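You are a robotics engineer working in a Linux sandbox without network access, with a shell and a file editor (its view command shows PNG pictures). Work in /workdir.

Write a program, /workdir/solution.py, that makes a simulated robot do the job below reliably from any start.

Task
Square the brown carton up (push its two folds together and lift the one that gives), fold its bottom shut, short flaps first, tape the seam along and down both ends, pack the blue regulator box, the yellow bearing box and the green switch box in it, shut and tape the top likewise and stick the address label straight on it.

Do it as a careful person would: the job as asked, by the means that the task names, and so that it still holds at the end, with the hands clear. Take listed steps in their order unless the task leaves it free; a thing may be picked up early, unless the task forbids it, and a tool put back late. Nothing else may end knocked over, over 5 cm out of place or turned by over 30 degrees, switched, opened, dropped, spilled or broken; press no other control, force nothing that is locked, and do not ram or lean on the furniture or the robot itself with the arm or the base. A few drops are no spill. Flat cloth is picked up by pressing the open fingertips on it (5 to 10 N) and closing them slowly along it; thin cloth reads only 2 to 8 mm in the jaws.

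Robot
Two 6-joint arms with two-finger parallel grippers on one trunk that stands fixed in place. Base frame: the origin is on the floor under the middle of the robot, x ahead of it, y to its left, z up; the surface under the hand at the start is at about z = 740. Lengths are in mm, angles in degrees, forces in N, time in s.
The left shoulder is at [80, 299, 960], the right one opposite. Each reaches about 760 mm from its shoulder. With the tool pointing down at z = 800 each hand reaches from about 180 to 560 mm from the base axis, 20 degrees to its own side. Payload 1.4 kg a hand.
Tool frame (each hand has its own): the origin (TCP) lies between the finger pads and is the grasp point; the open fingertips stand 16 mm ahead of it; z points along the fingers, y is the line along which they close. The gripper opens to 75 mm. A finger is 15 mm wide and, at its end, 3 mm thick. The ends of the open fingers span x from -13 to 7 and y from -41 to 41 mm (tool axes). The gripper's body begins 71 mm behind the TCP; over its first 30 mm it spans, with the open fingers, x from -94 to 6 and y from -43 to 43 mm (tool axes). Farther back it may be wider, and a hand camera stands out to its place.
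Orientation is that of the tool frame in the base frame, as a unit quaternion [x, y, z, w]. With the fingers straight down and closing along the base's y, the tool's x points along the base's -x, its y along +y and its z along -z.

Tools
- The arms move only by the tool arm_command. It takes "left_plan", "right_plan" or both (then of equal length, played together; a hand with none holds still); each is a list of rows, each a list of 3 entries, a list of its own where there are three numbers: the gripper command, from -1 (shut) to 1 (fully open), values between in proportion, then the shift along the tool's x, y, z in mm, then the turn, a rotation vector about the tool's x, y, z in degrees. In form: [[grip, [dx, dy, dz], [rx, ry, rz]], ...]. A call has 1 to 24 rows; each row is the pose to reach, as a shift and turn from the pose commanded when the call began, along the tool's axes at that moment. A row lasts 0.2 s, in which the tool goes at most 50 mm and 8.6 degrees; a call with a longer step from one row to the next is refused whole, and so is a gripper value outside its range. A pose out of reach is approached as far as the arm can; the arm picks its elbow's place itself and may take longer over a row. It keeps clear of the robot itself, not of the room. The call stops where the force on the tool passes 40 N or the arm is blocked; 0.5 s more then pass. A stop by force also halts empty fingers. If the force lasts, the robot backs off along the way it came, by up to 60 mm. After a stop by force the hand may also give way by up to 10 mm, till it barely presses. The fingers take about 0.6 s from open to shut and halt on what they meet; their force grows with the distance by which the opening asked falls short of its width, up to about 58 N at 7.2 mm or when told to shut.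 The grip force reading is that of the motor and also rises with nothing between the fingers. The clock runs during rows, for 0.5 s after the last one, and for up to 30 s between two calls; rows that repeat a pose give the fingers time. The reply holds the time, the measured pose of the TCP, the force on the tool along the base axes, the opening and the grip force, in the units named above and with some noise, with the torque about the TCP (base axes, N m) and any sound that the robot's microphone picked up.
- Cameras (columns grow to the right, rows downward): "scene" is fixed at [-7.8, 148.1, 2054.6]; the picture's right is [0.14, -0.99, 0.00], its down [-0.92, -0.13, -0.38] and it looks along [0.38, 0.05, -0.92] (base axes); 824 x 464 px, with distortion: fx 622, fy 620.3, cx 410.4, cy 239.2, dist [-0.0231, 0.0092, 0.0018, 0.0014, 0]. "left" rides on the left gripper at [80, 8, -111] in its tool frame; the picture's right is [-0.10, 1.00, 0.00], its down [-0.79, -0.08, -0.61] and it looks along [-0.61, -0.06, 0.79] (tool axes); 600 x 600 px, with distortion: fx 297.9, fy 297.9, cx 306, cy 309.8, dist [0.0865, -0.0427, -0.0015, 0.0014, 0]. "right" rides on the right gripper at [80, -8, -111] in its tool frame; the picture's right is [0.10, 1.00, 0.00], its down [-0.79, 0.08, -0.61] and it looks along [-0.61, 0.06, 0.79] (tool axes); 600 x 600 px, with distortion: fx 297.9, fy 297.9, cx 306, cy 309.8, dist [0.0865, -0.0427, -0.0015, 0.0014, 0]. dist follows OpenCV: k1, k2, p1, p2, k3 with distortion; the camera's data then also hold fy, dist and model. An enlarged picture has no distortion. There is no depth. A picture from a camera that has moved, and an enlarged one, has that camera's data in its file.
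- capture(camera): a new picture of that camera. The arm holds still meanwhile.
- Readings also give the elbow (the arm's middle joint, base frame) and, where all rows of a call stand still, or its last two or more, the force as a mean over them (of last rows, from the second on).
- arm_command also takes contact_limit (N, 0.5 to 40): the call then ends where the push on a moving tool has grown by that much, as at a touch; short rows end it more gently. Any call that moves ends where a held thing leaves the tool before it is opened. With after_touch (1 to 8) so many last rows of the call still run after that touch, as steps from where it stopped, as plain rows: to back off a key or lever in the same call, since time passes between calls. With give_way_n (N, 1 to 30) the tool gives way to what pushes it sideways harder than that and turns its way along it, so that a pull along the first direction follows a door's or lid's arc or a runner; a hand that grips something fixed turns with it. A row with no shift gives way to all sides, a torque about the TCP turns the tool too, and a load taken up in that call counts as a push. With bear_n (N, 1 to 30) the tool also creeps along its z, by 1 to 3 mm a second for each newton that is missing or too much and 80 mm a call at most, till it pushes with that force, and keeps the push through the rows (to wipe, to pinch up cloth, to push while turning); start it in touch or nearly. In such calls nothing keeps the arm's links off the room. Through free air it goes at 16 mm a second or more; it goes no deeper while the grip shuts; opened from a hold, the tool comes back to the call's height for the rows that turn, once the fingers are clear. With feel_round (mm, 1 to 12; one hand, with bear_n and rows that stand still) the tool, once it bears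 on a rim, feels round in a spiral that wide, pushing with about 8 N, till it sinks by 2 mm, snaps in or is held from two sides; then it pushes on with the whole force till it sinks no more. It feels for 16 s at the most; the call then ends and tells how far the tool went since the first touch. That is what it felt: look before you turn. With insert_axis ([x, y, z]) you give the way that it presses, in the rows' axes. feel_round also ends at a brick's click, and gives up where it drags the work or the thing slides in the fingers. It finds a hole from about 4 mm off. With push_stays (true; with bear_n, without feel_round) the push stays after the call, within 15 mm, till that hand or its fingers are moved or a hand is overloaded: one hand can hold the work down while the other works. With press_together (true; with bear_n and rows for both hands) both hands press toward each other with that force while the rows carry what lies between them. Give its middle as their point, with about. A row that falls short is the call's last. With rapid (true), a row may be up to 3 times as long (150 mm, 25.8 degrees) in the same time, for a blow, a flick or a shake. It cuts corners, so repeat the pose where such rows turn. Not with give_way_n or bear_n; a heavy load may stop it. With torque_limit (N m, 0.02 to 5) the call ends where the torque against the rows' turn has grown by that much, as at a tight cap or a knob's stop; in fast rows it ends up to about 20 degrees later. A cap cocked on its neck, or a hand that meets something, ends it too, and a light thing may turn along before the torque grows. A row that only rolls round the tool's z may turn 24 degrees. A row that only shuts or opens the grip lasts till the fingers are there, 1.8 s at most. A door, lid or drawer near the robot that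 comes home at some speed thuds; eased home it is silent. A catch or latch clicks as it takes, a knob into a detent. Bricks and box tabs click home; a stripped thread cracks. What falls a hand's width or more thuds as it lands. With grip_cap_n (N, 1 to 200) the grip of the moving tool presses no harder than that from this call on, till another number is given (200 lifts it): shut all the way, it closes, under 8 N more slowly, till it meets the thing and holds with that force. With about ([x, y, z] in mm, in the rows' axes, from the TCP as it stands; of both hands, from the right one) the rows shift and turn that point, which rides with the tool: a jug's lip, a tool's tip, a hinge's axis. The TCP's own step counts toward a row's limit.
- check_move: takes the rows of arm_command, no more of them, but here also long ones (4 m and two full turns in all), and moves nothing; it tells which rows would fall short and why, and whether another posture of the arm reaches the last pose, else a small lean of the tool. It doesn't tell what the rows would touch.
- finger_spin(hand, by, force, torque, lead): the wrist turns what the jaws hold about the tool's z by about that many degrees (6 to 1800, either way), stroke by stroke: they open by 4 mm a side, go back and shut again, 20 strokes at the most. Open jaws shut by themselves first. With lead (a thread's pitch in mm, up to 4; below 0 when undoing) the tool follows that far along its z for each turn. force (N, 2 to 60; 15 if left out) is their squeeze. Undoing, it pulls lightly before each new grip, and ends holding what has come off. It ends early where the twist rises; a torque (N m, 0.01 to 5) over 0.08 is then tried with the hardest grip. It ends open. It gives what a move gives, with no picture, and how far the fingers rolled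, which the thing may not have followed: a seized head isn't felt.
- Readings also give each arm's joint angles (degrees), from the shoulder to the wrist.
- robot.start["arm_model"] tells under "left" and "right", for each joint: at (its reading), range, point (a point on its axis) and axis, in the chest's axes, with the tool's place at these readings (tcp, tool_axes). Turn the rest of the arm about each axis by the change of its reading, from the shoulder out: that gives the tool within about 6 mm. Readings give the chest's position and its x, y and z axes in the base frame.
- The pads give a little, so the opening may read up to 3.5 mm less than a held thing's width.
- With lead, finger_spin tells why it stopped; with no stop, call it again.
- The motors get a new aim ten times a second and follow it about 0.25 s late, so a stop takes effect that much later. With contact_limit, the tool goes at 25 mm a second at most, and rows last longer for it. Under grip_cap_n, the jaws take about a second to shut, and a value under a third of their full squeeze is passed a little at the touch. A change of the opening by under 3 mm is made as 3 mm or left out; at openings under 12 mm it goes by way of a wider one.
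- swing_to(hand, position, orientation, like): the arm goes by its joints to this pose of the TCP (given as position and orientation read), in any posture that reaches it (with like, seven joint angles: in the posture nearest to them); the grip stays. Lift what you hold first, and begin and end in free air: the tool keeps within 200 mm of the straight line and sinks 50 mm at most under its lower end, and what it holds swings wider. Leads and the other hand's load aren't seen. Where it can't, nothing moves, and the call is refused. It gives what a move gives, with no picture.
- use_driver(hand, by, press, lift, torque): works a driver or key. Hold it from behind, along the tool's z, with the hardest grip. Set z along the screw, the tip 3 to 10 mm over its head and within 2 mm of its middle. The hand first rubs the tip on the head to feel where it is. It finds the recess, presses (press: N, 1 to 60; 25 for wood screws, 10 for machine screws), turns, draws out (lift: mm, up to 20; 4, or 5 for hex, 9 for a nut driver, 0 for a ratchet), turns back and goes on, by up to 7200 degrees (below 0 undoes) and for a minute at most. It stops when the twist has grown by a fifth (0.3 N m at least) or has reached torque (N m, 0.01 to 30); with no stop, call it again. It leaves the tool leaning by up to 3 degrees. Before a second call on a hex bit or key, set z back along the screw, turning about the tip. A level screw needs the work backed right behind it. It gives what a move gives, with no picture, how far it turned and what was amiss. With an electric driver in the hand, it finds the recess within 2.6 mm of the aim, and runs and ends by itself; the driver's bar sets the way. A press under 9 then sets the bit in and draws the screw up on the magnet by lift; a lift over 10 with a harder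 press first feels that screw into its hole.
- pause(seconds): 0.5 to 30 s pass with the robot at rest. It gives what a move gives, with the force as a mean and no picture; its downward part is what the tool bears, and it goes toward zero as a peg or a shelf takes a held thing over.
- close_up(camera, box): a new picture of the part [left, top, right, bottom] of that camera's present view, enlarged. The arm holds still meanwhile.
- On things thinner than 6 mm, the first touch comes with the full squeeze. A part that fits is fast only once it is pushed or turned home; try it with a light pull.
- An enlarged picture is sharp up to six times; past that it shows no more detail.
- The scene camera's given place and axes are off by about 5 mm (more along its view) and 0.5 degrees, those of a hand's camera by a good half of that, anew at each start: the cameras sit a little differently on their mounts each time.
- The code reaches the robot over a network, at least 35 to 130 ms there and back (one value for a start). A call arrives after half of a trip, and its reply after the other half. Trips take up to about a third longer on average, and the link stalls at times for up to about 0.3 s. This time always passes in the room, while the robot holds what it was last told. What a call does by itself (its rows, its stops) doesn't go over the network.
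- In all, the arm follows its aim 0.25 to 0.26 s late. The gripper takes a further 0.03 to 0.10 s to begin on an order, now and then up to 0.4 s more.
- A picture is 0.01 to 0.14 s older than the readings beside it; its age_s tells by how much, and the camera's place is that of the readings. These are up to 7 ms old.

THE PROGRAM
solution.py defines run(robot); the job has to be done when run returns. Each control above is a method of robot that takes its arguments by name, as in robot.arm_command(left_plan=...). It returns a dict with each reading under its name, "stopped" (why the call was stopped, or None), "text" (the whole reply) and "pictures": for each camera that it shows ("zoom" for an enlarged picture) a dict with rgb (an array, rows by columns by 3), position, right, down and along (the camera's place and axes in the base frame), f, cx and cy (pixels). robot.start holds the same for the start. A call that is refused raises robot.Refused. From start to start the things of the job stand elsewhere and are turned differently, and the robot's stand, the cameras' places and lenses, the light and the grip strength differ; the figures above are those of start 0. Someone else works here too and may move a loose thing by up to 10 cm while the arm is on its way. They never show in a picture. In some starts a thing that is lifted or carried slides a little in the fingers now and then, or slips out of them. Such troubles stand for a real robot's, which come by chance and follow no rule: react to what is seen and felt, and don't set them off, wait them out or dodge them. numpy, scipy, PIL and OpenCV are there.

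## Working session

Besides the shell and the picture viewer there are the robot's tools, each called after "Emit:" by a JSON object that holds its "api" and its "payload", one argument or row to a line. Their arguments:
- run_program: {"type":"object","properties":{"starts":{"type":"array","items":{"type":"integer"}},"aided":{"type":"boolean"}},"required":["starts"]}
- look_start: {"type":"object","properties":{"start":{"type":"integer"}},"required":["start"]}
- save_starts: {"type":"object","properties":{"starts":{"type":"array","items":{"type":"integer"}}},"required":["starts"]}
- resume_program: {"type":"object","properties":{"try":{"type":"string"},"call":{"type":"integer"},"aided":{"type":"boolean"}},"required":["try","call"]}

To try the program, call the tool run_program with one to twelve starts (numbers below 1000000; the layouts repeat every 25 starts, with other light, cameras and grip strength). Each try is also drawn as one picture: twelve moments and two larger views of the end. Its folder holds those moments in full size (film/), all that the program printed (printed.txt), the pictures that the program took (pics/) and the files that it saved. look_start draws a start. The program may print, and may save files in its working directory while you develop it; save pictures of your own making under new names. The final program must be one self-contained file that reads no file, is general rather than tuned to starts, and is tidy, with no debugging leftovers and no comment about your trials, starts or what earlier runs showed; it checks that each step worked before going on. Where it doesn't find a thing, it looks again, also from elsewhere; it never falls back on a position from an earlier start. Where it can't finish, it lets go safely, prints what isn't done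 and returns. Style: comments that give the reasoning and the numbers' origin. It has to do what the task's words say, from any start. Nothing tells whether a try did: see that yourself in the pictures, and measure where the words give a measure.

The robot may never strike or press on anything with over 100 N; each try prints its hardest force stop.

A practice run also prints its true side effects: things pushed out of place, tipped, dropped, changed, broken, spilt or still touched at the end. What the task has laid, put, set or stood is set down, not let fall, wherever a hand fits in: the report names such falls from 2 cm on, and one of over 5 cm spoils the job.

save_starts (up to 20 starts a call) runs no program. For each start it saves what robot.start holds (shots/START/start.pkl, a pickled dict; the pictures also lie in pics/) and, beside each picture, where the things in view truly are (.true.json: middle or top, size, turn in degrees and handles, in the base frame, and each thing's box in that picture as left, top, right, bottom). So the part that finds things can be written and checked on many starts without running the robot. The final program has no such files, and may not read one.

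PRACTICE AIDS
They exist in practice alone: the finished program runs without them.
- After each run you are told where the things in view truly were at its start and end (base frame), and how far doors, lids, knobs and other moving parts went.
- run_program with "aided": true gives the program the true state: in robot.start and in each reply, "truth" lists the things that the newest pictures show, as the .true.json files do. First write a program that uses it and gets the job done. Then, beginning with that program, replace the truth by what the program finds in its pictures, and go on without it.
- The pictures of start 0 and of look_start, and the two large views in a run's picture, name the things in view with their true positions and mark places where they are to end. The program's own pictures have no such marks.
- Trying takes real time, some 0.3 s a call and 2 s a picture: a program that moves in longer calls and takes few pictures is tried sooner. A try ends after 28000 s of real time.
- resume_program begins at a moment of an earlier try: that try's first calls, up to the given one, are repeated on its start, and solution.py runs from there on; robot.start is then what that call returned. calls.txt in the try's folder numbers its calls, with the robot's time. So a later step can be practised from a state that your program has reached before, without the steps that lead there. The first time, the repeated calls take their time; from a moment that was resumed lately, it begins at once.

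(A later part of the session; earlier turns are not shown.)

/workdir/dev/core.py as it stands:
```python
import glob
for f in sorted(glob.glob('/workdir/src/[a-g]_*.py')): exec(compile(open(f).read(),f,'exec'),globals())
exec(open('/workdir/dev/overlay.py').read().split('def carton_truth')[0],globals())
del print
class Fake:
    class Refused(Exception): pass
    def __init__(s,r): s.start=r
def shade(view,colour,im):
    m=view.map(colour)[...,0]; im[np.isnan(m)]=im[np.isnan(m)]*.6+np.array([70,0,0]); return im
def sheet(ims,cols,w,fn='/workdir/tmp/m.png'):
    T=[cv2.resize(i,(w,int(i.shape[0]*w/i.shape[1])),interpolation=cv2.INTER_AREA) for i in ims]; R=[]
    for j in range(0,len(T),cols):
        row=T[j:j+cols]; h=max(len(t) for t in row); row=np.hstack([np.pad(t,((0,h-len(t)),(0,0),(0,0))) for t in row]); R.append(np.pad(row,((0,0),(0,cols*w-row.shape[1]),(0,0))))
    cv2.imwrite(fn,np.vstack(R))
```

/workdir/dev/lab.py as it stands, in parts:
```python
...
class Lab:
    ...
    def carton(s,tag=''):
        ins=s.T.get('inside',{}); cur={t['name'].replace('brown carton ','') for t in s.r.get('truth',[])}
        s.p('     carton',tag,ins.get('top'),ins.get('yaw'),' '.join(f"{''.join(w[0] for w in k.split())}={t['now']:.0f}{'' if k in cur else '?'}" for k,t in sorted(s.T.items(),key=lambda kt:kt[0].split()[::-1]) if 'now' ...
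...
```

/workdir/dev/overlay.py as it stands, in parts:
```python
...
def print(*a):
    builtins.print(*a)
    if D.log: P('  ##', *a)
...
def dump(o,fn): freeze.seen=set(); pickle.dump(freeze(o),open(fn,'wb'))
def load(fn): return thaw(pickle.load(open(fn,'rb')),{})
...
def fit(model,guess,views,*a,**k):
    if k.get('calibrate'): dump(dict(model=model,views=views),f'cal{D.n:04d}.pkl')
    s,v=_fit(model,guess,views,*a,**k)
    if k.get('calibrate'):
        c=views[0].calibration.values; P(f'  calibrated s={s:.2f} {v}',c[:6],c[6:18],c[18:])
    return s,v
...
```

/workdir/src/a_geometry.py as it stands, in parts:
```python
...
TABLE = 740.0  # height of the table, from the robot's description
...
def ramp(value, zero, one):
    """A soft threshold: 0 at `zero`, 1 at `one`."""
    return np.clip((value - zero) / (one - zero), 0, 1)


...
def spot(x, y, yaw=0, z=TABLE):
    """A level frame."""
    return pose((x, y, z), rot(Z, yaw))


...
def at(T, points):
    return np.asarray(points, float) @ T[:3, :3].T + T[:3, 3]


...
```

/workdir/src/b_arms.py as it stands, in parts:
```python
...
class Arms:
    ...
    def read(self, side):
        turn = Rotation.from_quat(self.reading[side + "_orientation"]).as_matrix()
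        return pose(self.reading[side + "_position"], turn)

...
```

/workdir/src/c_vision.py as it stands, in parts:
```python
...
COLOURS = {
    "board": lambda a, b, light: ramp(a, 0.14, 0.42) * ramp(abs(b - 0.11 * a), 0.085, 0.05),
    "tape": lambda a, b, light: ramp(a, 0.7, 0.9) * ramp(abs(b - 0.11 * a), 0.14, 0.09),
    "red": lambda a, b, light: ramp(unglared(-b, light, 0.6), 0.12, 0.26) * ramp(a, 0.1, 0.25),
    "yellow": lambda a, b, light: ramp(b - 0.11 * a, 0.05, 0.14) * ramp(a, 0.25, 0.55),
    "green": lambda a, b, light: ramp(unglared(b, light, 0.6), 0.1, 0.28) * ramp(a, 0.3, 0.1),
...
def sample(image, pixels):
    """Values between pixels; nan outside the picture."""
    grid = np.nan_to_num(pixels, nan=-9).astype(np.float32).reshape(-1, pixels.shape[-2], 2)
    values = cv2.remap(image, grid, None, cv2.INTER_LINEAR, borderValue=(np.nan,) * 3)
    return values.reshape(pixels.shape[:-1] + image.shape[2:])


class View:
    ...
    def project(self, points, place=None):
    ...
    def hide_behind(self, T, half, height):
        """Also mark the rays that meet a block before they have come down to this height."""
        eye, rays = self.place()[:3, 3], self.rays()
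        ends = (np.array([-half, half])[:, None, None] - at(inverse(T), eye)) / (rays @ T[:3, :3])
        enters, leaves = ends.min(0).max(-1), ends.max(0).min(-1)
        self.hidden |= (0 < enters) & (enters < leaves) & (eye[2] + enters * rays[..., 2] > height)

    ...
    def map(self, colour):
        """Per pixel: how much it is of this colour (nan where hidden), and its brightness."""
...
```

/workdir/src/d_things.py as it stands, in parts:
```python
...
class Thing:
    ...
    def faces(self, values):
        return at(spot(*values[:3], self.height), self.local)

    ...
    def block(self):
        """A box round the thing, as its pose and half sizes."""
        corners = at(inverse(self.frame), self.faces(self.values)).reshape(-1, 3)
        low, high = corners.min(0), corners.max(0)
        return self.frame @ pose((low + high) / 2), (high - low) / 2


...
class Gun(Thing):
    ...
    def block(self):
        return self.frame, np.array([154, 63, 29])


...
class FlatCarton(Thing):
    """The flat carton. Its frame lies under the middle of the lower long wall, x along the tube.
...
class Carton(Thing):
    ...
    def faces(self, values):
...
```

View /workdir/tmp/m.png

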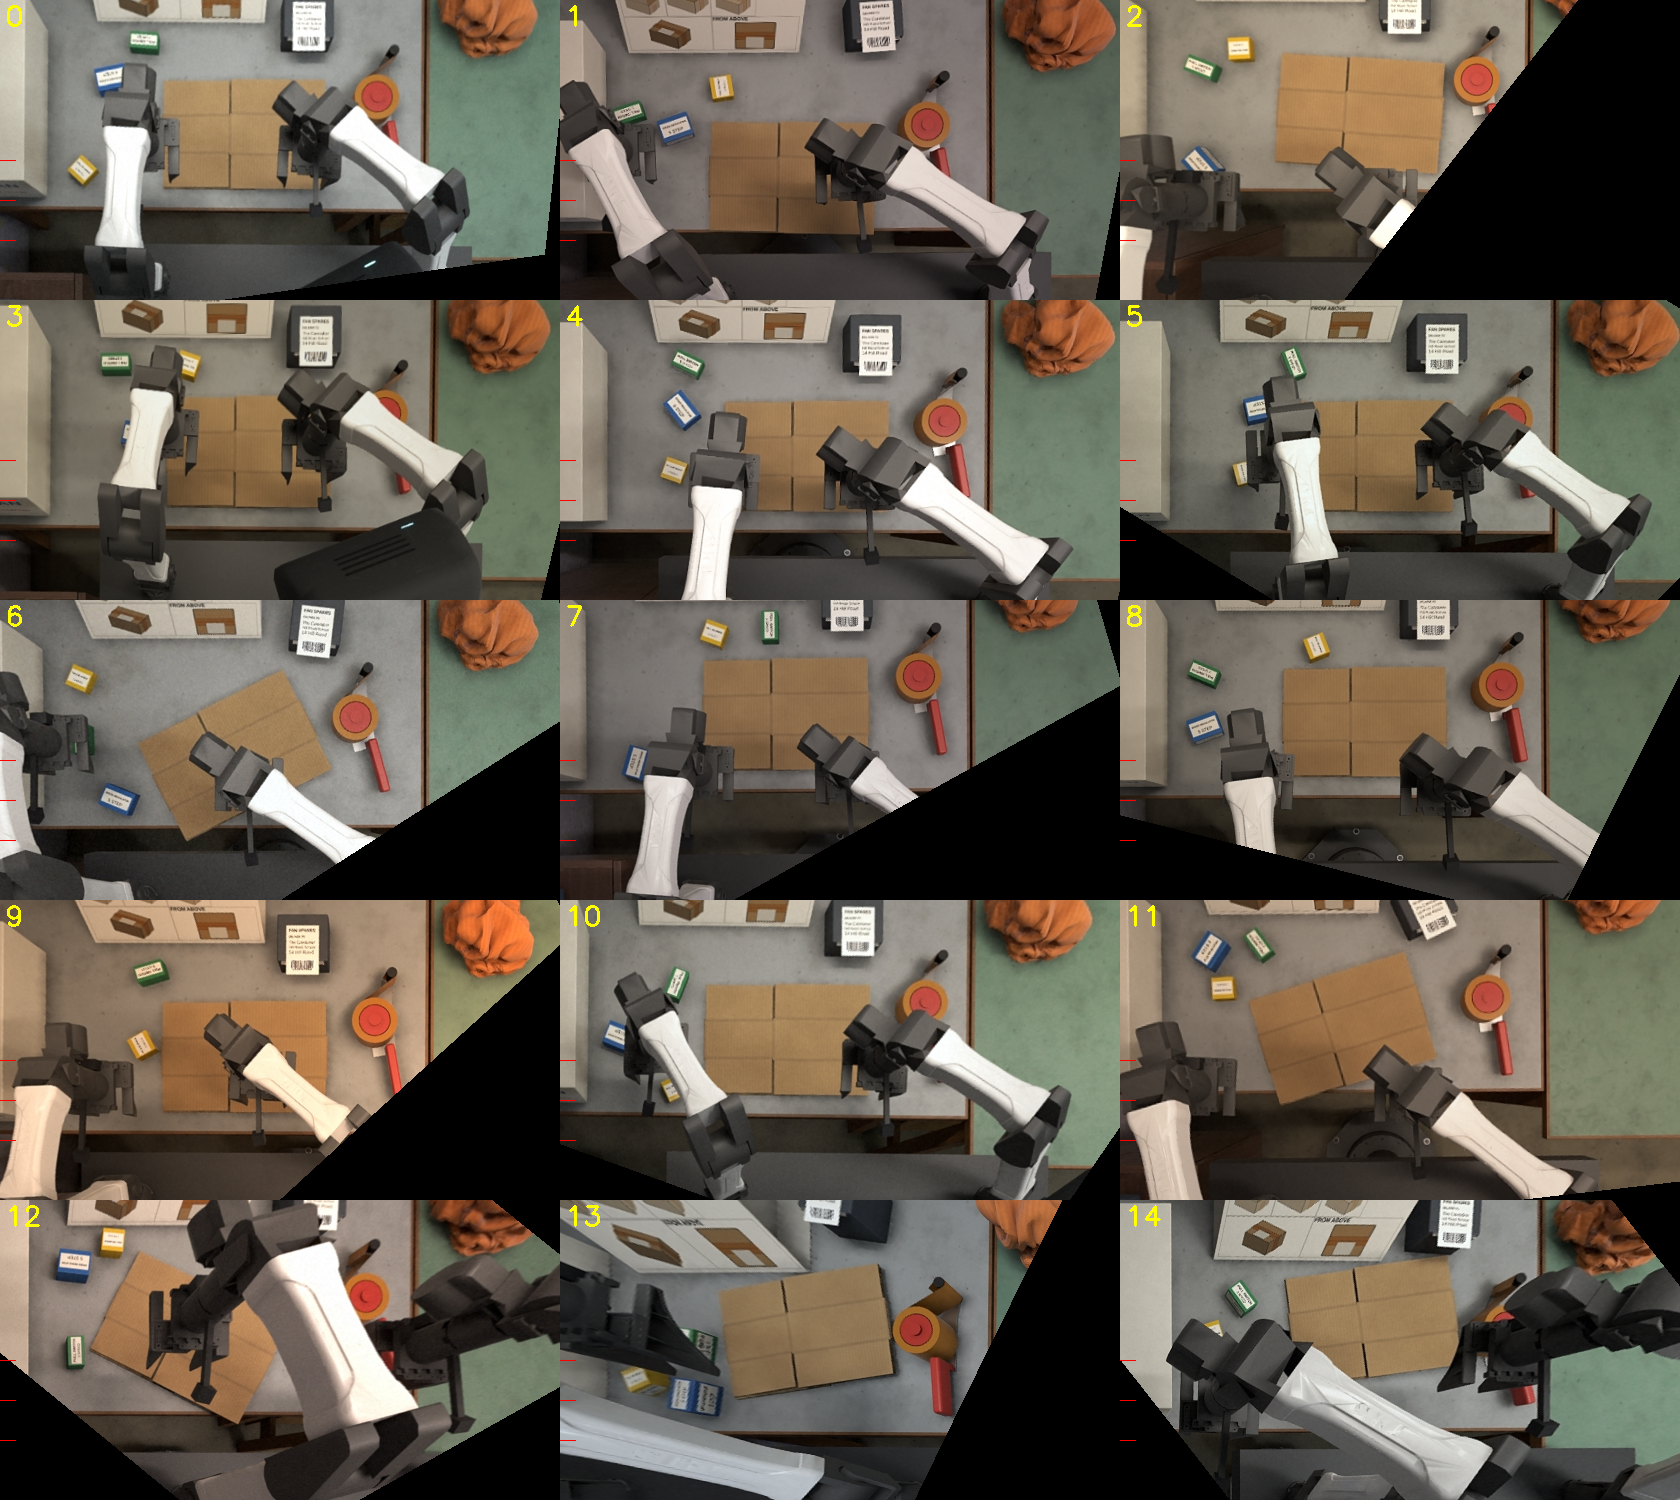

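View /workdir/tmp/m2.png

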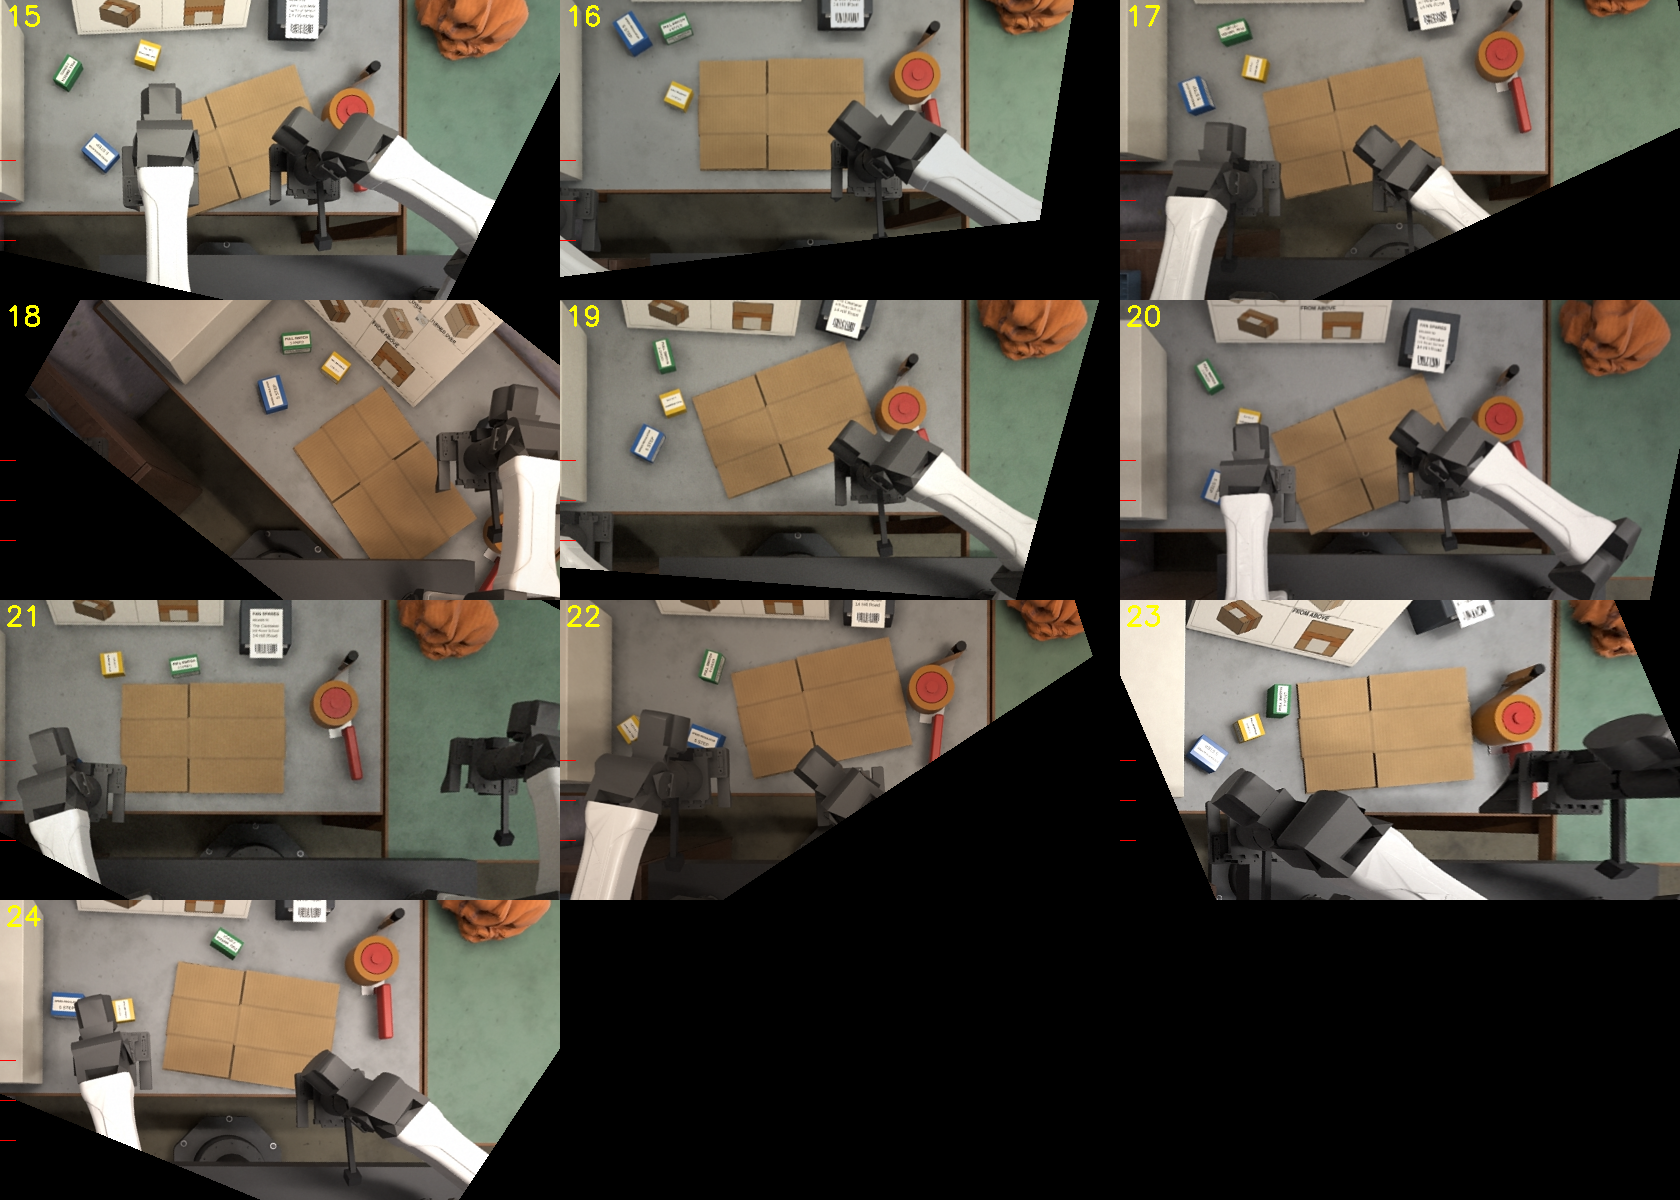

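```bash
cd /workdir; cat > tmp/edge.py <<'EOF'
exec(open('/workdir/dev/core.py').read())
import sys,time
COLOURS['table']=lambda a,b,light: ramp(light,0.35,0.6)*ramp(np.hypot(a,b),0.3,0.15)
def table_edge(views, carton):
    x,y=np.mgrid[130:480:3,-250:450:10]
    out=[]
    for view in views: view.hide_behind(*carton.block(), TABLE)
    for turn in range(-50,51,2):
        points=at(spot(0,0,turn),np.dstack([x,y,0*x]))
        seen=np.array([sample(v.map('table'),v.project(points))[...,0] for v in views]) if 0 else np.array([sample(m,v.project(points))[...,0] for v,m in zip(views,maps)])
        step=seen[:,4:]-seen[:,:-4]
        score=np.nansum(step,axis=(0,2))/(np.isfinite(step).sum((0,2))+30)
        out.append((score.max(),x[score.argmax()+2,0],turn))
    return sorted(out)[::-1][:3]
ims=[]
for f in sorted(glob.glob('/workdir/runs/*/cal0035.pkl')):
    d=load(f); views=d['views']; carton=FlatCarton(d['model'].values)
    s,v=fit(carton,carton.values,views,calibrate=True); carton.values=v
    for view in views: view.hide_behind(*carton.block(), TABLE); view.maps={}
    t=time.process_time(); maps=[v.map('table') for v in views]
    print(f[-28:],len(views),table_edge(views,carton),round(time.process_time()-t,1))
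    x,y=np.mgrid[600:100:-3,500:-400:-3]
    seen=np.array([sample(m,v.project(np.dstack([x,y,0*x+TABLE])))[...,0] for v,m in zip(views,maps)])
    im=np.nanmean(seen,0); im=np.dstack([np.nan_to_num(im,nan=1),np.nan_to_num(im),np.nan_to_num(im)])*255
    ims.append(im.astype(np.uint8))
sheet(ims,4,400)
EOF
python3 tmp/edge.py 2>&1 | grep -v Warn
```

```text
  im=np.nanmean(seen,0); im=np.dstack([np.nan_to_num(im,nan=1),np.nan_to_num(im),np.nan_to_num(im)])*255
/runs/069_start0/cal0035.pkl 15 [(np.float64(0.9267810848977068), np.int64(271), -2), (np.float64(0.5953851731211437), np.int64(271), 0), (np.float64(0.4483243080528562), np.int64(268), -4)] 3.9
runs/069_start12/cal0035.pkl 15 [(np.float64(0.7964738648513268), np.int64(259), 0), (np.float64(0.5231206324193385), np.int64(259), -2), (np.float64(0.40700440765709006), np.int64(259), 2)] 3.3
runs/069_start22/cal0035.pkl 15 [(np.float64(0.8206730629081157), np.int64(337), 0), (np.float64(0.7734767692758636), np.int64(334), -2), (np.float64(0.3225693225860596), np.int64(334), 2)] 3.9
/runs/069_start6/cal0035.pkl 15 [(np.float64(0.8339867842824835), np.int64(226), 0), (np.float64(0.580849514731878), np.int64(226), 2), (np.float64(0.4276702494560918), np.int64(226), 4)] 2.7
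/runs/073_start1/cal0035.pkl 15 [(np.float64(0.5611747833619635), np.int64(217), -2), (np.float64(0.5444725413381317), np.int64(214), 0), (np.float64(0.5037579214646041), np.int64(223), -4)] 3.1
runs/073_start13/cal0035.pkl 15 [(np.float64(0.7485478843130716), np.int64(214), 0), (np.float64(0.6302208533653846), np.int64(211), -2), (np.float64(0.4083555587614425), np.int64(214), 2)] 2.9
runs/073_start16/cal0035.pkl 15 [(np.float64(0.8632904730902777), np.int64(322), 2), (np.float64(0.6839534499302657), np.int64(322), 0), (np.float64(0.31759608928086), np.int64(322), 4)] 3.6
runs/077_start13/cal0035.pkl 15 [(np.float64(0.7658954488820043), np.int64(214), 0), (np.float64(0.6234299768855915), np.int64(211), -2), (np.float64(0.41065032572685917), np.int64(214), 2)] 3.3
runs/077_start17/cal0035.pkl 15 [(np.float64(0.7984424578719155), np.int64(361), 0), (np.float64(0.5810732634171195), np.int64(367), -2), (np.float64(0.5392585672358031), np.int64(373), -4)] 4.1
/runs/077_start2/cal0035.pkl 15 [(np.float64(0.9244797912954587), np.int64(316), 0), (np.float64(0.5302775430037836), np.int64(319), 2), (np.float64(0.4198355626578283), np.int64(316), -2)] 3.5
/runs/077_start9/cal0035.pkl 15 [(np.float64(0.8357068743024554), np.int64(232), 0), (np.float64(0.5042570267600575), np.int64(229), -2), (np.float64(0.40406977335611977), np.int64(235), 2)] 2.9
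```

View /workdir/tmp/m.png

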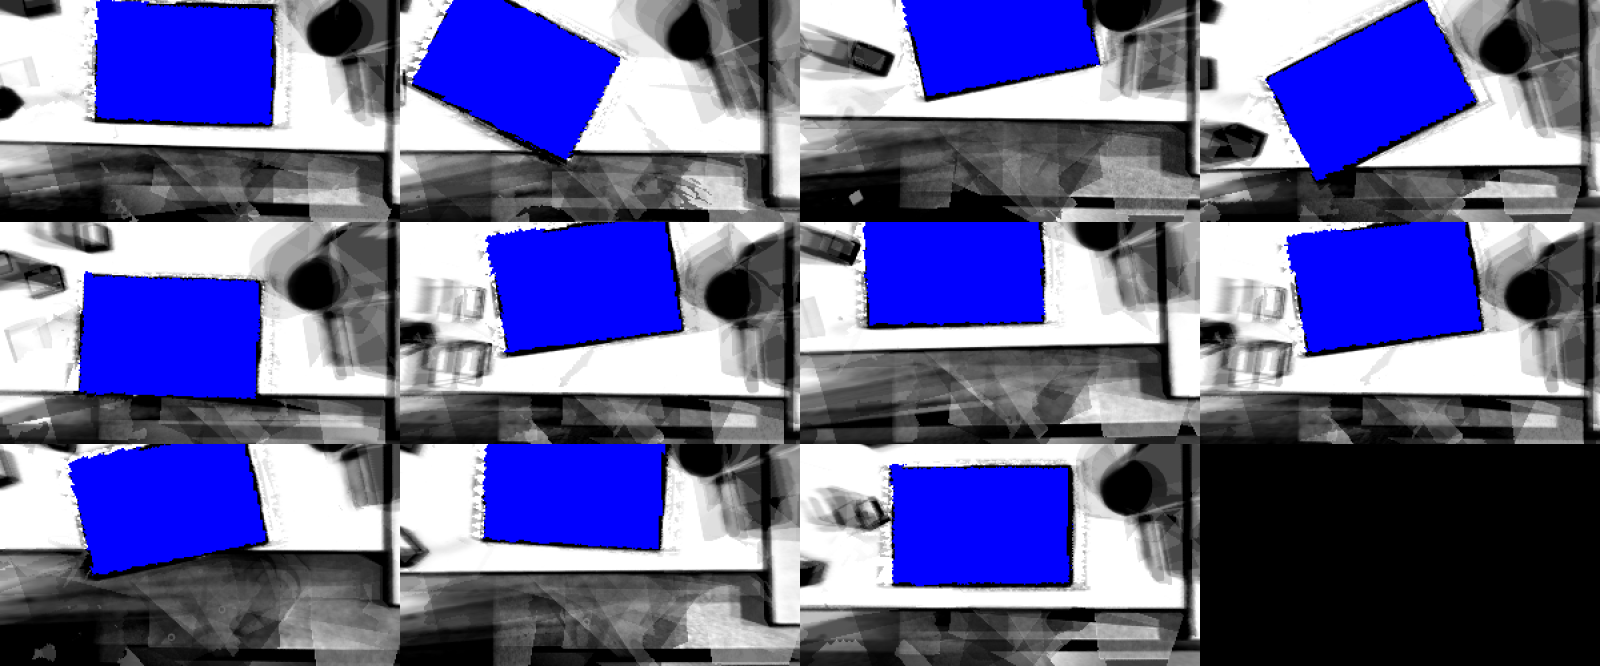

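```bash
cd /workdir; grep -E "STEP|see " runs/077_start2/log.txt | cut -c1-250 | sed -n '/\[19\]/,/\[23\]/p' | head -50
```

```text
STEP 604 t=1105 [19] fold_short_flaps  #0
  see 608 Carton#0 slr s=0.69 [392.  103.5   0.6  89.    0.8  -3.5   4.1  -6.9] (2.0s) TRUE mid[406.5  97.  792. ] front[320.0, 98.0, 792.0] tilt90 yaw89 in[406.0, 97.0, 748.0] -1 bbf=90 fbf=90 rbf=90 bw=90 lw=90 rw=90
  see 613 Carton#0 slr s=0.73 [390.9 101.6   0.6  88.9   1.3  -4.3   2.7  -4.9] (1.9s) TRUE mid[406.5  97.  792. ] front[320.0, 98.0, 792.0] tilt90 yaw89 in[406.0, 97.0, 748.0] -1 bbf=90 lbf=90 rbf=90 bw=90 lw=90 rw=90
STEP 619 t=1144 [19] fold_short_flaps  #1
  see 623 Carton#1 slr s=0.68 [380.3  98.6  -0.1  89.2  -1.2  -2.9  17.7  -5.2] (3.6s) TRUE mid[393.   92.5 792. ] front[306.0, 93.0, 792.0] tilt90 yaw90 in[393.0, 92.0, 748.0] 0 bbf=90 fbf=90 rbf=90 ltf=93 rtf=91 bw=90 lw=90 rw=90
  see 628 Carton#0 slr s=0.73 [379.8  96.7   0.2  89.2  -1.4  -2.8  17.5  -3. ] (1.9s) TRUE mid[393.   92.5 792. ] front[306.0, 93.0, 792.0] tilt90 yaw90 in[393.0, 92.0, 748.0] 0 bbf=90 lbf=90 rbf=90 ltf=93 rtf=91 bw=90 lw=90 rw=90
STEP 634 t=1186 [19] fold_short_flaps  #2
  see 638 Carton#1 slr s=0.64 [380.4  98.9  -0.1  89.1  -1.1  -3.   18.6  -5.3] (3.6s) TRUE mid[393.   92.5 792. ] front[306.0, 93.0, 792.0] tilt90 yaw90 in[393.0, 92.0, 748.0] 0 bbf=90 fbf=90 rbf=90 ltf=94 rtf=93 bw=90 lw=90 rw=90
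  see 643 Carton#0 slr s=0.71 [379.3  96.9   0.3  89.1  -1.   -3.   17.5  -3.3] (2.0s) TRUE mid[393.   92.5 792. ] front[306.0, 93.0, 792.0] tilt90 yaw90 in[393.0, 92.0, 748.0] 0 bbf=90 lbf=90 rbf=90 ltf=94 rtf=93 bw=90 lw=90 rw=90
STEP 649 t=1229 [19] fold_short_flaps  #3
  see 653 Carton#0 slr s=0.62 [375.7 100.5  -0.   88.2   3.2  -7.1  88.   88. ] (3.4s) TRUE mid[393.   92.5 792. ] front[306.0, 93.0, 792.0] tilt90 yaw90 in[393.0, 92.0, 748.0] 0 bbf=90 fbf=90 rbf=90 ltf=94 rtf=93 bw=90 lw=90 rw=90
STEP 654 t=1239 [20] place [440, -30, 10] #0
  see 659 Carton#0 slr s=0.75 [385.2  96.3   0.2  90.   -2.5  -1.5  88.   88. ] (2.0s) TRUE mid[393.   92.5 792. ] front[306.0, 93.0, 792.0] tilt90 yaw90 in[393.0, 92.0, 748.0] 0 fbf=90 lbf=90 rbf=90 ltf=94 rtf=93 bw=90 lw=90 rw=90
STEP 665 t=1258 [20] place [440, -30, 10] #1
  see 670 Carton#0 slr s=0.86 [446.9 -29.    9.3  90.   -0.3  -0.9  88.   88. ] (1.0s) TRUE mid[454.5 -34.5 792. ] front[368.0, -47.0, 792.0] tilt90 yaw98 in[454.0, -34.0, 748.0] 8 fbf=90 lbf=90 rbf=90 ltf=94 rtf=93 lw=90 rw=90
STEP 671 t=1270 [21] fold_long_flap ['near'] #0
  see 676 Carton#0 slr s=0.85 [449.8 -31.1   9.6  89.5   0.7  -0.2  88.   88. ] (0.7s) TRUE mid[454. -34. 792.] front[368.0, -47.0, 792.0] tilt90 yaw98 in[454.0, -34.0, 748.0] 8 fbf=90 lbf=90 rbf=90 ltf=94 rtf=93 bw=90 lw=90 rw=90
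STEP 683 t=1294 [21] fold_long_flap ['near'] #1
  see 688 Carton#0 slr s=0.87 [430.3 -38.7   7.2  90.4  54.3  -1.5  88.   88. ] (1.4s) TRUE mid[438. -44. 792.] front[352.0, -54.0, 792.0] tilt90 yaw97 in[438.0, -44.0, 748.0] 7 fbf=90 lbf=90 rbf=90 ftf=52 ltf=94 rtf=93 lw=90 rw=90
STEP 689 t=1304 [22] fold_long_flap ['far'] #0
  see 692 Carton#0 sr s=0.76 [429.6 -36.4   6.8  91.4  53.9  -2.3  88.   88. ] (0.5s) TRUE mid[438. -44. 792.] front[352.0, -54.0, 792.0] tilt90 yaw97 in[438.0, -44.0, 748.0] 7 bbf=90 lbf=90 rbf=90 ftf=52 ltf=94 rtf=93 bw=90 lw=90 rw=90
STEP 699 t=1327 [22] fold_long_flap ['far'] #1
  see 703 Carton#0 slr s=0.87 [429.7 -38.3   7.3  90.4  54.5  46.5  88.   88. ] (1.4s) TRUE mid[438. -44. 792.] front[352.0, -53.0, 792.0] tilt90 yaw97 in[438.0, -44.0, 748.0] 7 fbf=90 lbf=90 rbf=90 btf=45 ftf=52 ltf=94 rtf=93 lw=90 rw=90
STEP 704 t=1336 [23] tape  #0
```

```bash
cd /workdir; cat > dev/errs.py <<'EOF'
import re,sys,numpy as np
for d in sys.argv[1:]:
    print(d); out=[]
    for l in open(f'/workdir/runs/{d}/log.txt'):
        m=re.match(r'\s+see (\d+) Carton#(\d) (\w+) s=([\d.]+) \[([^\]]+)\].*TRUE mid\[([^\]]+)\]',l)
        if m:
            v=np.array(m[5].split(),float); t=np.array(m[6].split(),float)
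            out.append(f"{m[1]}{m[3]}:{m[4][1:]}({v[0]-t[0]:.0f},{v[1]-t[1]:.0f})")
    print(' '.join(out))
EOF
python3 dev/errs.py 077_start2 077_start13 077_start9 077_start17; python3 dev/again.py -c -f 077_start2/v0623 077_start2/v0608 077_start2/v0688 077_start17/v0229
```

```text
077_start2
169slr:.89(-8,5) 174slr:.86(-11,6) 184slr:.90(-8,5) 190slr:.88(-6,6) 201slr:.82(-8,5) 207slr:.91(-5,3) 219slr:.82(-9,5) 224sr:.79(-8,5) 235slr:.79(-8,6) 241slr:.68(-6,5) 252slr:.79(-8,5) 261slr:.77(-7,4) 265slr:.73(-7,6) 274sr:.78(-9,8) 308slr:.84(-7,6) 313slr:.79(-5,6) 324slr:.84(-7,5) 330slr:.76(-6,6) 341slr:.81(-7,5) 346slr:.84(-7,5) 357slr:.85(-8,7) 362slr:.80(-7,6) 373slr:.81(-7,6) 382slr:.79(-8,6) 386slr:.72(-8,9) 393sr:.77(-9,9) 427slr:.86(-8,5) 432slr:.76(-6,5) 443slr:.84(-7,5) 449slr:.74(-5,5) 459slr:.86(-9,5) 464slr:.84(-5,4) 490slr:.83(-7,6) 495slr:.90(-6,7) 506slr:.72(-14,4) 518sr:.80(-13,4) 528slr:.73(-14,5) 547slr:.75(-14,5) 558sr:.79(-13,5) 568slr:.71(-15,6) 587slr:.72(-15,6) 598sr:.78(-14,7) 608slr:.69(-14,6) 613slr:.73(-16,5) 623slr:.68(-13,6) 628slr:.73(-13,4) 638slr:.64(-13,6) 643slr:.71(-14,4) 653slr:.62(-17,8) 659slr:.75(-8,4) 670slr:.86(-8,6) 676slr:.85(-4,3) 688slr:.87(-8,5) 692sr:.76(-8,8) 703slr:.87(-8,6) 709slr:.93(-7,6) 720slr:.84(-8,5) 729slr:.82(-8,4) 733slr:.79(-7,3) 742sr:.76(-9,8) 776slr:.84(-8,5) 782slr:.87(-7,6) 793slr:.83(-6,6) 798slr:.85(-8,5) 809slr:.84(-8,7) 814slr:.80(-8,5) 825slr:.82(-8,6) 834slr:.78(-8,6) 838slr:.74(-6,2) 845sr:.76(-9,9) 879slr:.83(-8,5) 888slr:.80(-8,5) 892slr:.75(-6,2) 899sr:.75(-9,8) 932slr:.81(-8,6) 938slr:.80(-7,7) 949slr:.77(-12,2) 975sl:.77(-10,2)
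077_start13
169slr:.84(-8,-4) 174slr:.90(-9,-6) 184slr:.76(-10,-4) 190slr:.85(-7,-4) 201slr:.83(-10,-5) 207slr:.74(-9,-6) 219slr:.79(-10,-4) 224sr:.85(-8,-2) 235slr:.86(-9,-2) 241slr:.81(-7,-4) 252slr:.91(-9,-4) 258slr:.84(-8,-6) 267sr:.87(-10,-3) 301slr:.91(-9,-4) 307slr:.80(-8,-4) 318slr:.91(-9,-5) 323slr:.75(-8,-4) 334slr:.90(-9,-4) 339slr:.86(-9,-4) 350slr:.90(-10,-5) 356slr:.79(-9,-7) 363sr:.88(-9,-3) 397slr:.91(-9,-4) 403slr:.80(-8,-4) 413slr:.81(-10,-6) 418slr:.83(-7,-5) 444slr:.78(-9,-6) 450slr:.89(-8,-4) 461slr:.85(-8,-5) 473sr:.77(-8,-3) 483slr:.86(-8,-5)
077_start9
179slr:.92(9,2) 184slr:.88(13,1) 194slr:.93(8,0) 200slr:.87(10,1) 211slr:.90(8,1) 217slr:.89(9,2) 229slr:.92(8,2) 234sr:.88(9,2) 245slr:.93(9,3) 251slr:.94(11,2) 262slr:.95(10,2) 268slr:.89(11,1) 277sr:.92(10,1) 310slr:.95(10,2) 316slr:.95(11,2) 327slr:.93(10,2) 332slr:.82(11,1) 343slr:.90(10,2) 348slr:.93(10,1) 359slr:.95(9,1) 365slr:.81(11,0) 372sr:.93(10,1) 406slr:.94(10,2) 412slr:.94(11,2) 422slr:.90(9,0) 427slr:.86(14,-1) 453slr:.82(8,0) 458slr:.88(12,3) 469slr:.93(9,-0) 484sr:.90(8,0) 494slr:.92(9,-0) 505sr:.87(9,1) 515slr:.91(9,-0) 534slr:.90(9,-0)
077_start17
163slr:.84(-8,-2) 168slr:.55(-13,0) 178slr:.88(-9,-2) 184slr:.84(-7,-2) 195slr:.84(-11,-0) 201slr:.76(-9,-2) 213slr:.82(-11,-0) 218sr:.81(-9,1) 229slr:.81(-10,-0) 235slr:.81(-8,-1) 246slr:.81(-11,0) 251slr:.82(-8,-0) 262slr:.80(-11,0) 267slr:.81(-8,-0) 278slr:.79(-11,-0) 283slr:.83(-9,-1) 294slr:.78(-10,0) 299slr:.80(-8,-1)
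s/077_start2/v0623.pkl Carton 1 0.68 [380.3  98.6  -0.1  89.2  -1.2  -2.9  17.7  -5.2] 3.2s
s/077_start2/v0608.pkl Carton 0 0.69 [392.  103.5   0.6  89.    0.8  -3.5   4.1  -6.9] 1.5s
s/077_start2/v0688.pkl Carton 0 0.87 [430.3 -38.7   7.2  90.4  54.3  -1.5  88.   88. ] 0.8s
/077_start17/v0229.pkl Carton 0 0.81 [411.1 -40.    7.1  87.9  55.6  54.   88.8  93.4] 1.1s
```

View /workdir/tmp/m.png

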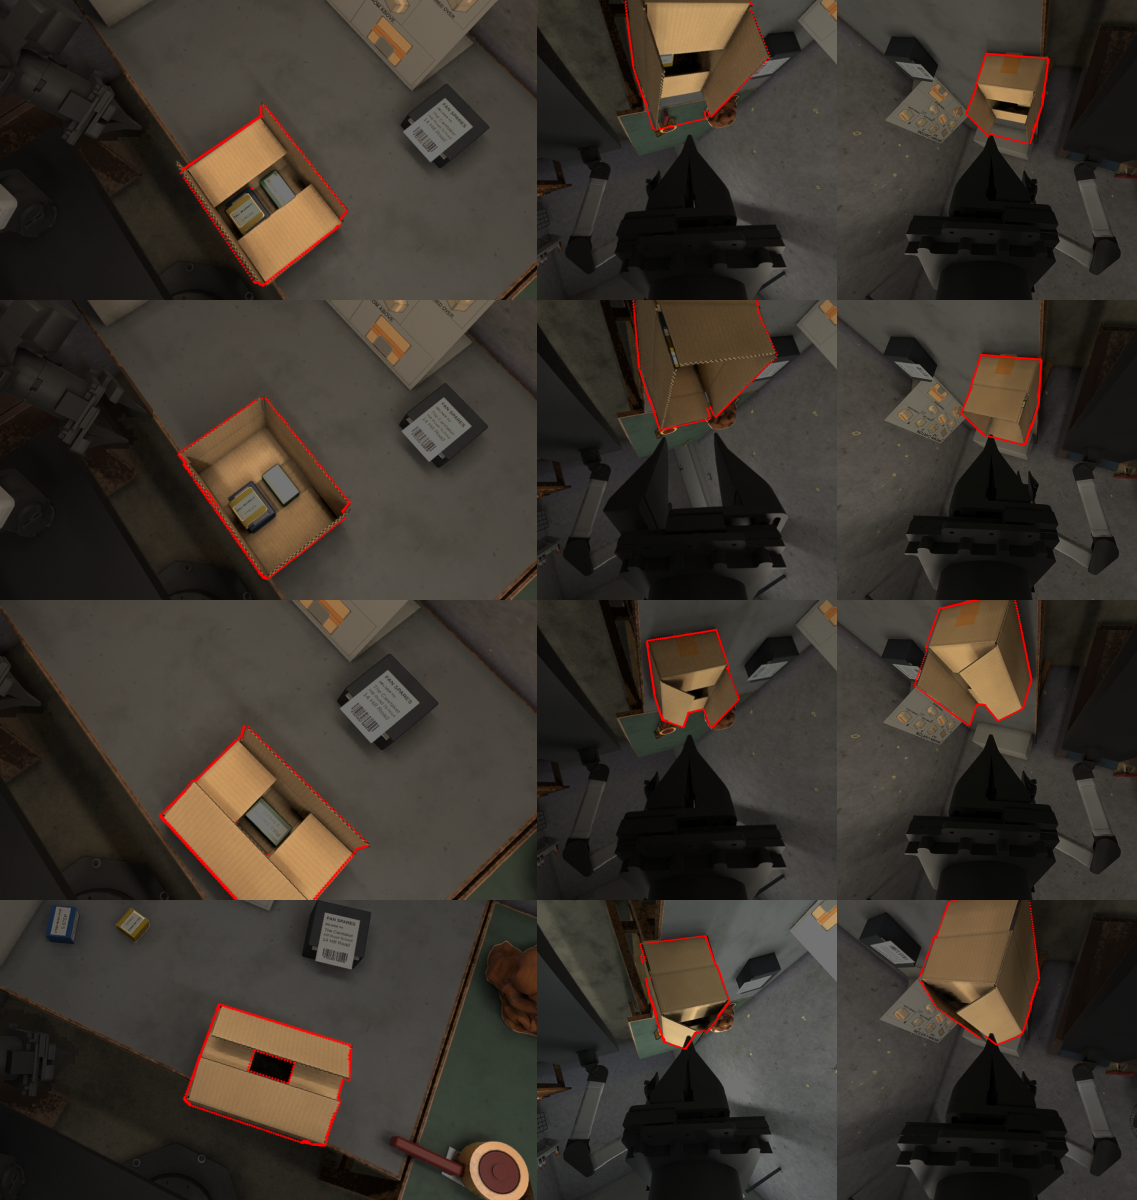

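```bash
cd /workdir; cat > tmp/hist.py <<'EOF'
exec(open('/workdir/dev/core.py').read())
import sys,time,re
def abl(view):
    if view.camera not in view.calibration.grey: view.map('board')
    grey=view.calibration.grey[view.camera].astype(np.float32)
    even=(cv2.GaussianBlur(view.rgb.astype(np.float32),(0,0),.7)+4)/grey
    r,g,b=cv2.split(np.log(even)); return np.dstack([r-b,cv2.GaussianBlur(g-(r+b)/2,(0,0),1),even.mean(-1)])
def mask(view,faces):
    m=np.zeros(view.rgb.shape[:2],np.uint8)
    for f in faces:
        pts=np.vstack([np.linspace(f[i],f[(i+1)%4],6)[:-1] for i in range(4)]); p=view.project(pts); p=p[np.isfinite(p).all(1)]
        if len(p)>2: cv2.fillPoly(m,[p.round().astype(np.int32)],1)
    return m
out={}
for run in ['077_start2','077_start9','077_start13','077_start17','073_start1','073_start16','070_start0','069_start22','069_start6','069_start12']:
    try: L=open(f'/workdir/runs/{run}/log.txt').read()
    except: continue
    S=re.findall(r'see (\d+) (Carton|FlatCarton)(?:\(lying\))?#(\d) (\w+) s=([\d.]+) \[([^\]]+)\]',L)
    S=[s for s in S if float(s[4])>.78][1:]
    for s in S[::max(1,len(S)//10)]:
        d=load(f'/workdir/runs/{run}/v{int(s[0]):04d}.pkl'); m=d['models'][int(s[2])]; v=np.array(s[5].split(),float)
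        for w in d['views']:
            k=mask(w,m.faces(v)); c=abl(w); ok=np.isfinite(w.map('board')[...,0])
            ins=(cv2.erode(k,np.ones((5,5)))>0)&(cv2.erode(k,np.ones((21,21)))==0)&ok; o=(cv2.dilate(k,np.ones((81,81)))>0)&(cv2.dilate(k,np.ones((9,9)))==0)&ok
            out.setdefault((run,w.camera),[[],[]]); out[run,w.camera][0].append(c[ins][::3]); out[run,w.camera][1].append(c[o][::5])
pickle.dump({k:[np.vstack(a) for a in v] for k,v in out.items()},open('/workdir/tmp/hist.pkl','wb'))
EOF
python3 tmp/hist.py; cat > tmp/hist2.py <<'EOF'
exec(open('/workdir/dev/core.py').read())
H=pickle.load(open('/workdir/tmp/hist.pkl','rb')); ims=[]
for k,(i,o) in H.items():
    f=COLOURS['board']; fp=o[f(*o.T)>.5]
    def h(c): 
        z=np.histogram2d(np.log(c[:,2]),c[:,1]-.11*c[:,0],bins=(60,80),range=((-2.6,.8),(-.12,.12)))[0]; return z
    a,b=h(i[i[:,0]>.28]),h(o[o[:,0]>.28]); sc=lambda z:np.clip(np.log1p(z)*45,0,255)
    im=cv2.resize(np.dstack([0*a,sc(a),sc(b)])[::-1].astype(np.uint8),(320,240),interpolation=cv2.INTER_NEAREST)
    for x in (-.0675,0,.0675): cv2.line(im,(int((x+.12)/.24*320),0),(int((x+.12)/.24*320),240),(255,100,0))
    for y in (.15,.3,1): cv2.line(im,(0,int((.8-np.log(y))/3.4*240)),(320,int((.8-np.log(y))/3.4*240)),(255,100,0))
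    cv2.putText(im,f'{k[0][4:]} {k[1]} tp{(f(*i.T)>.5).mean():.2f} fp{len(fp)/len(o):.2f}',(3,14),0,.45,(255,255,255)); ims.append(im)
sheet(ims,6,280)
EOF
python3 tmp/hist2.py
```

```text
(no output)
```

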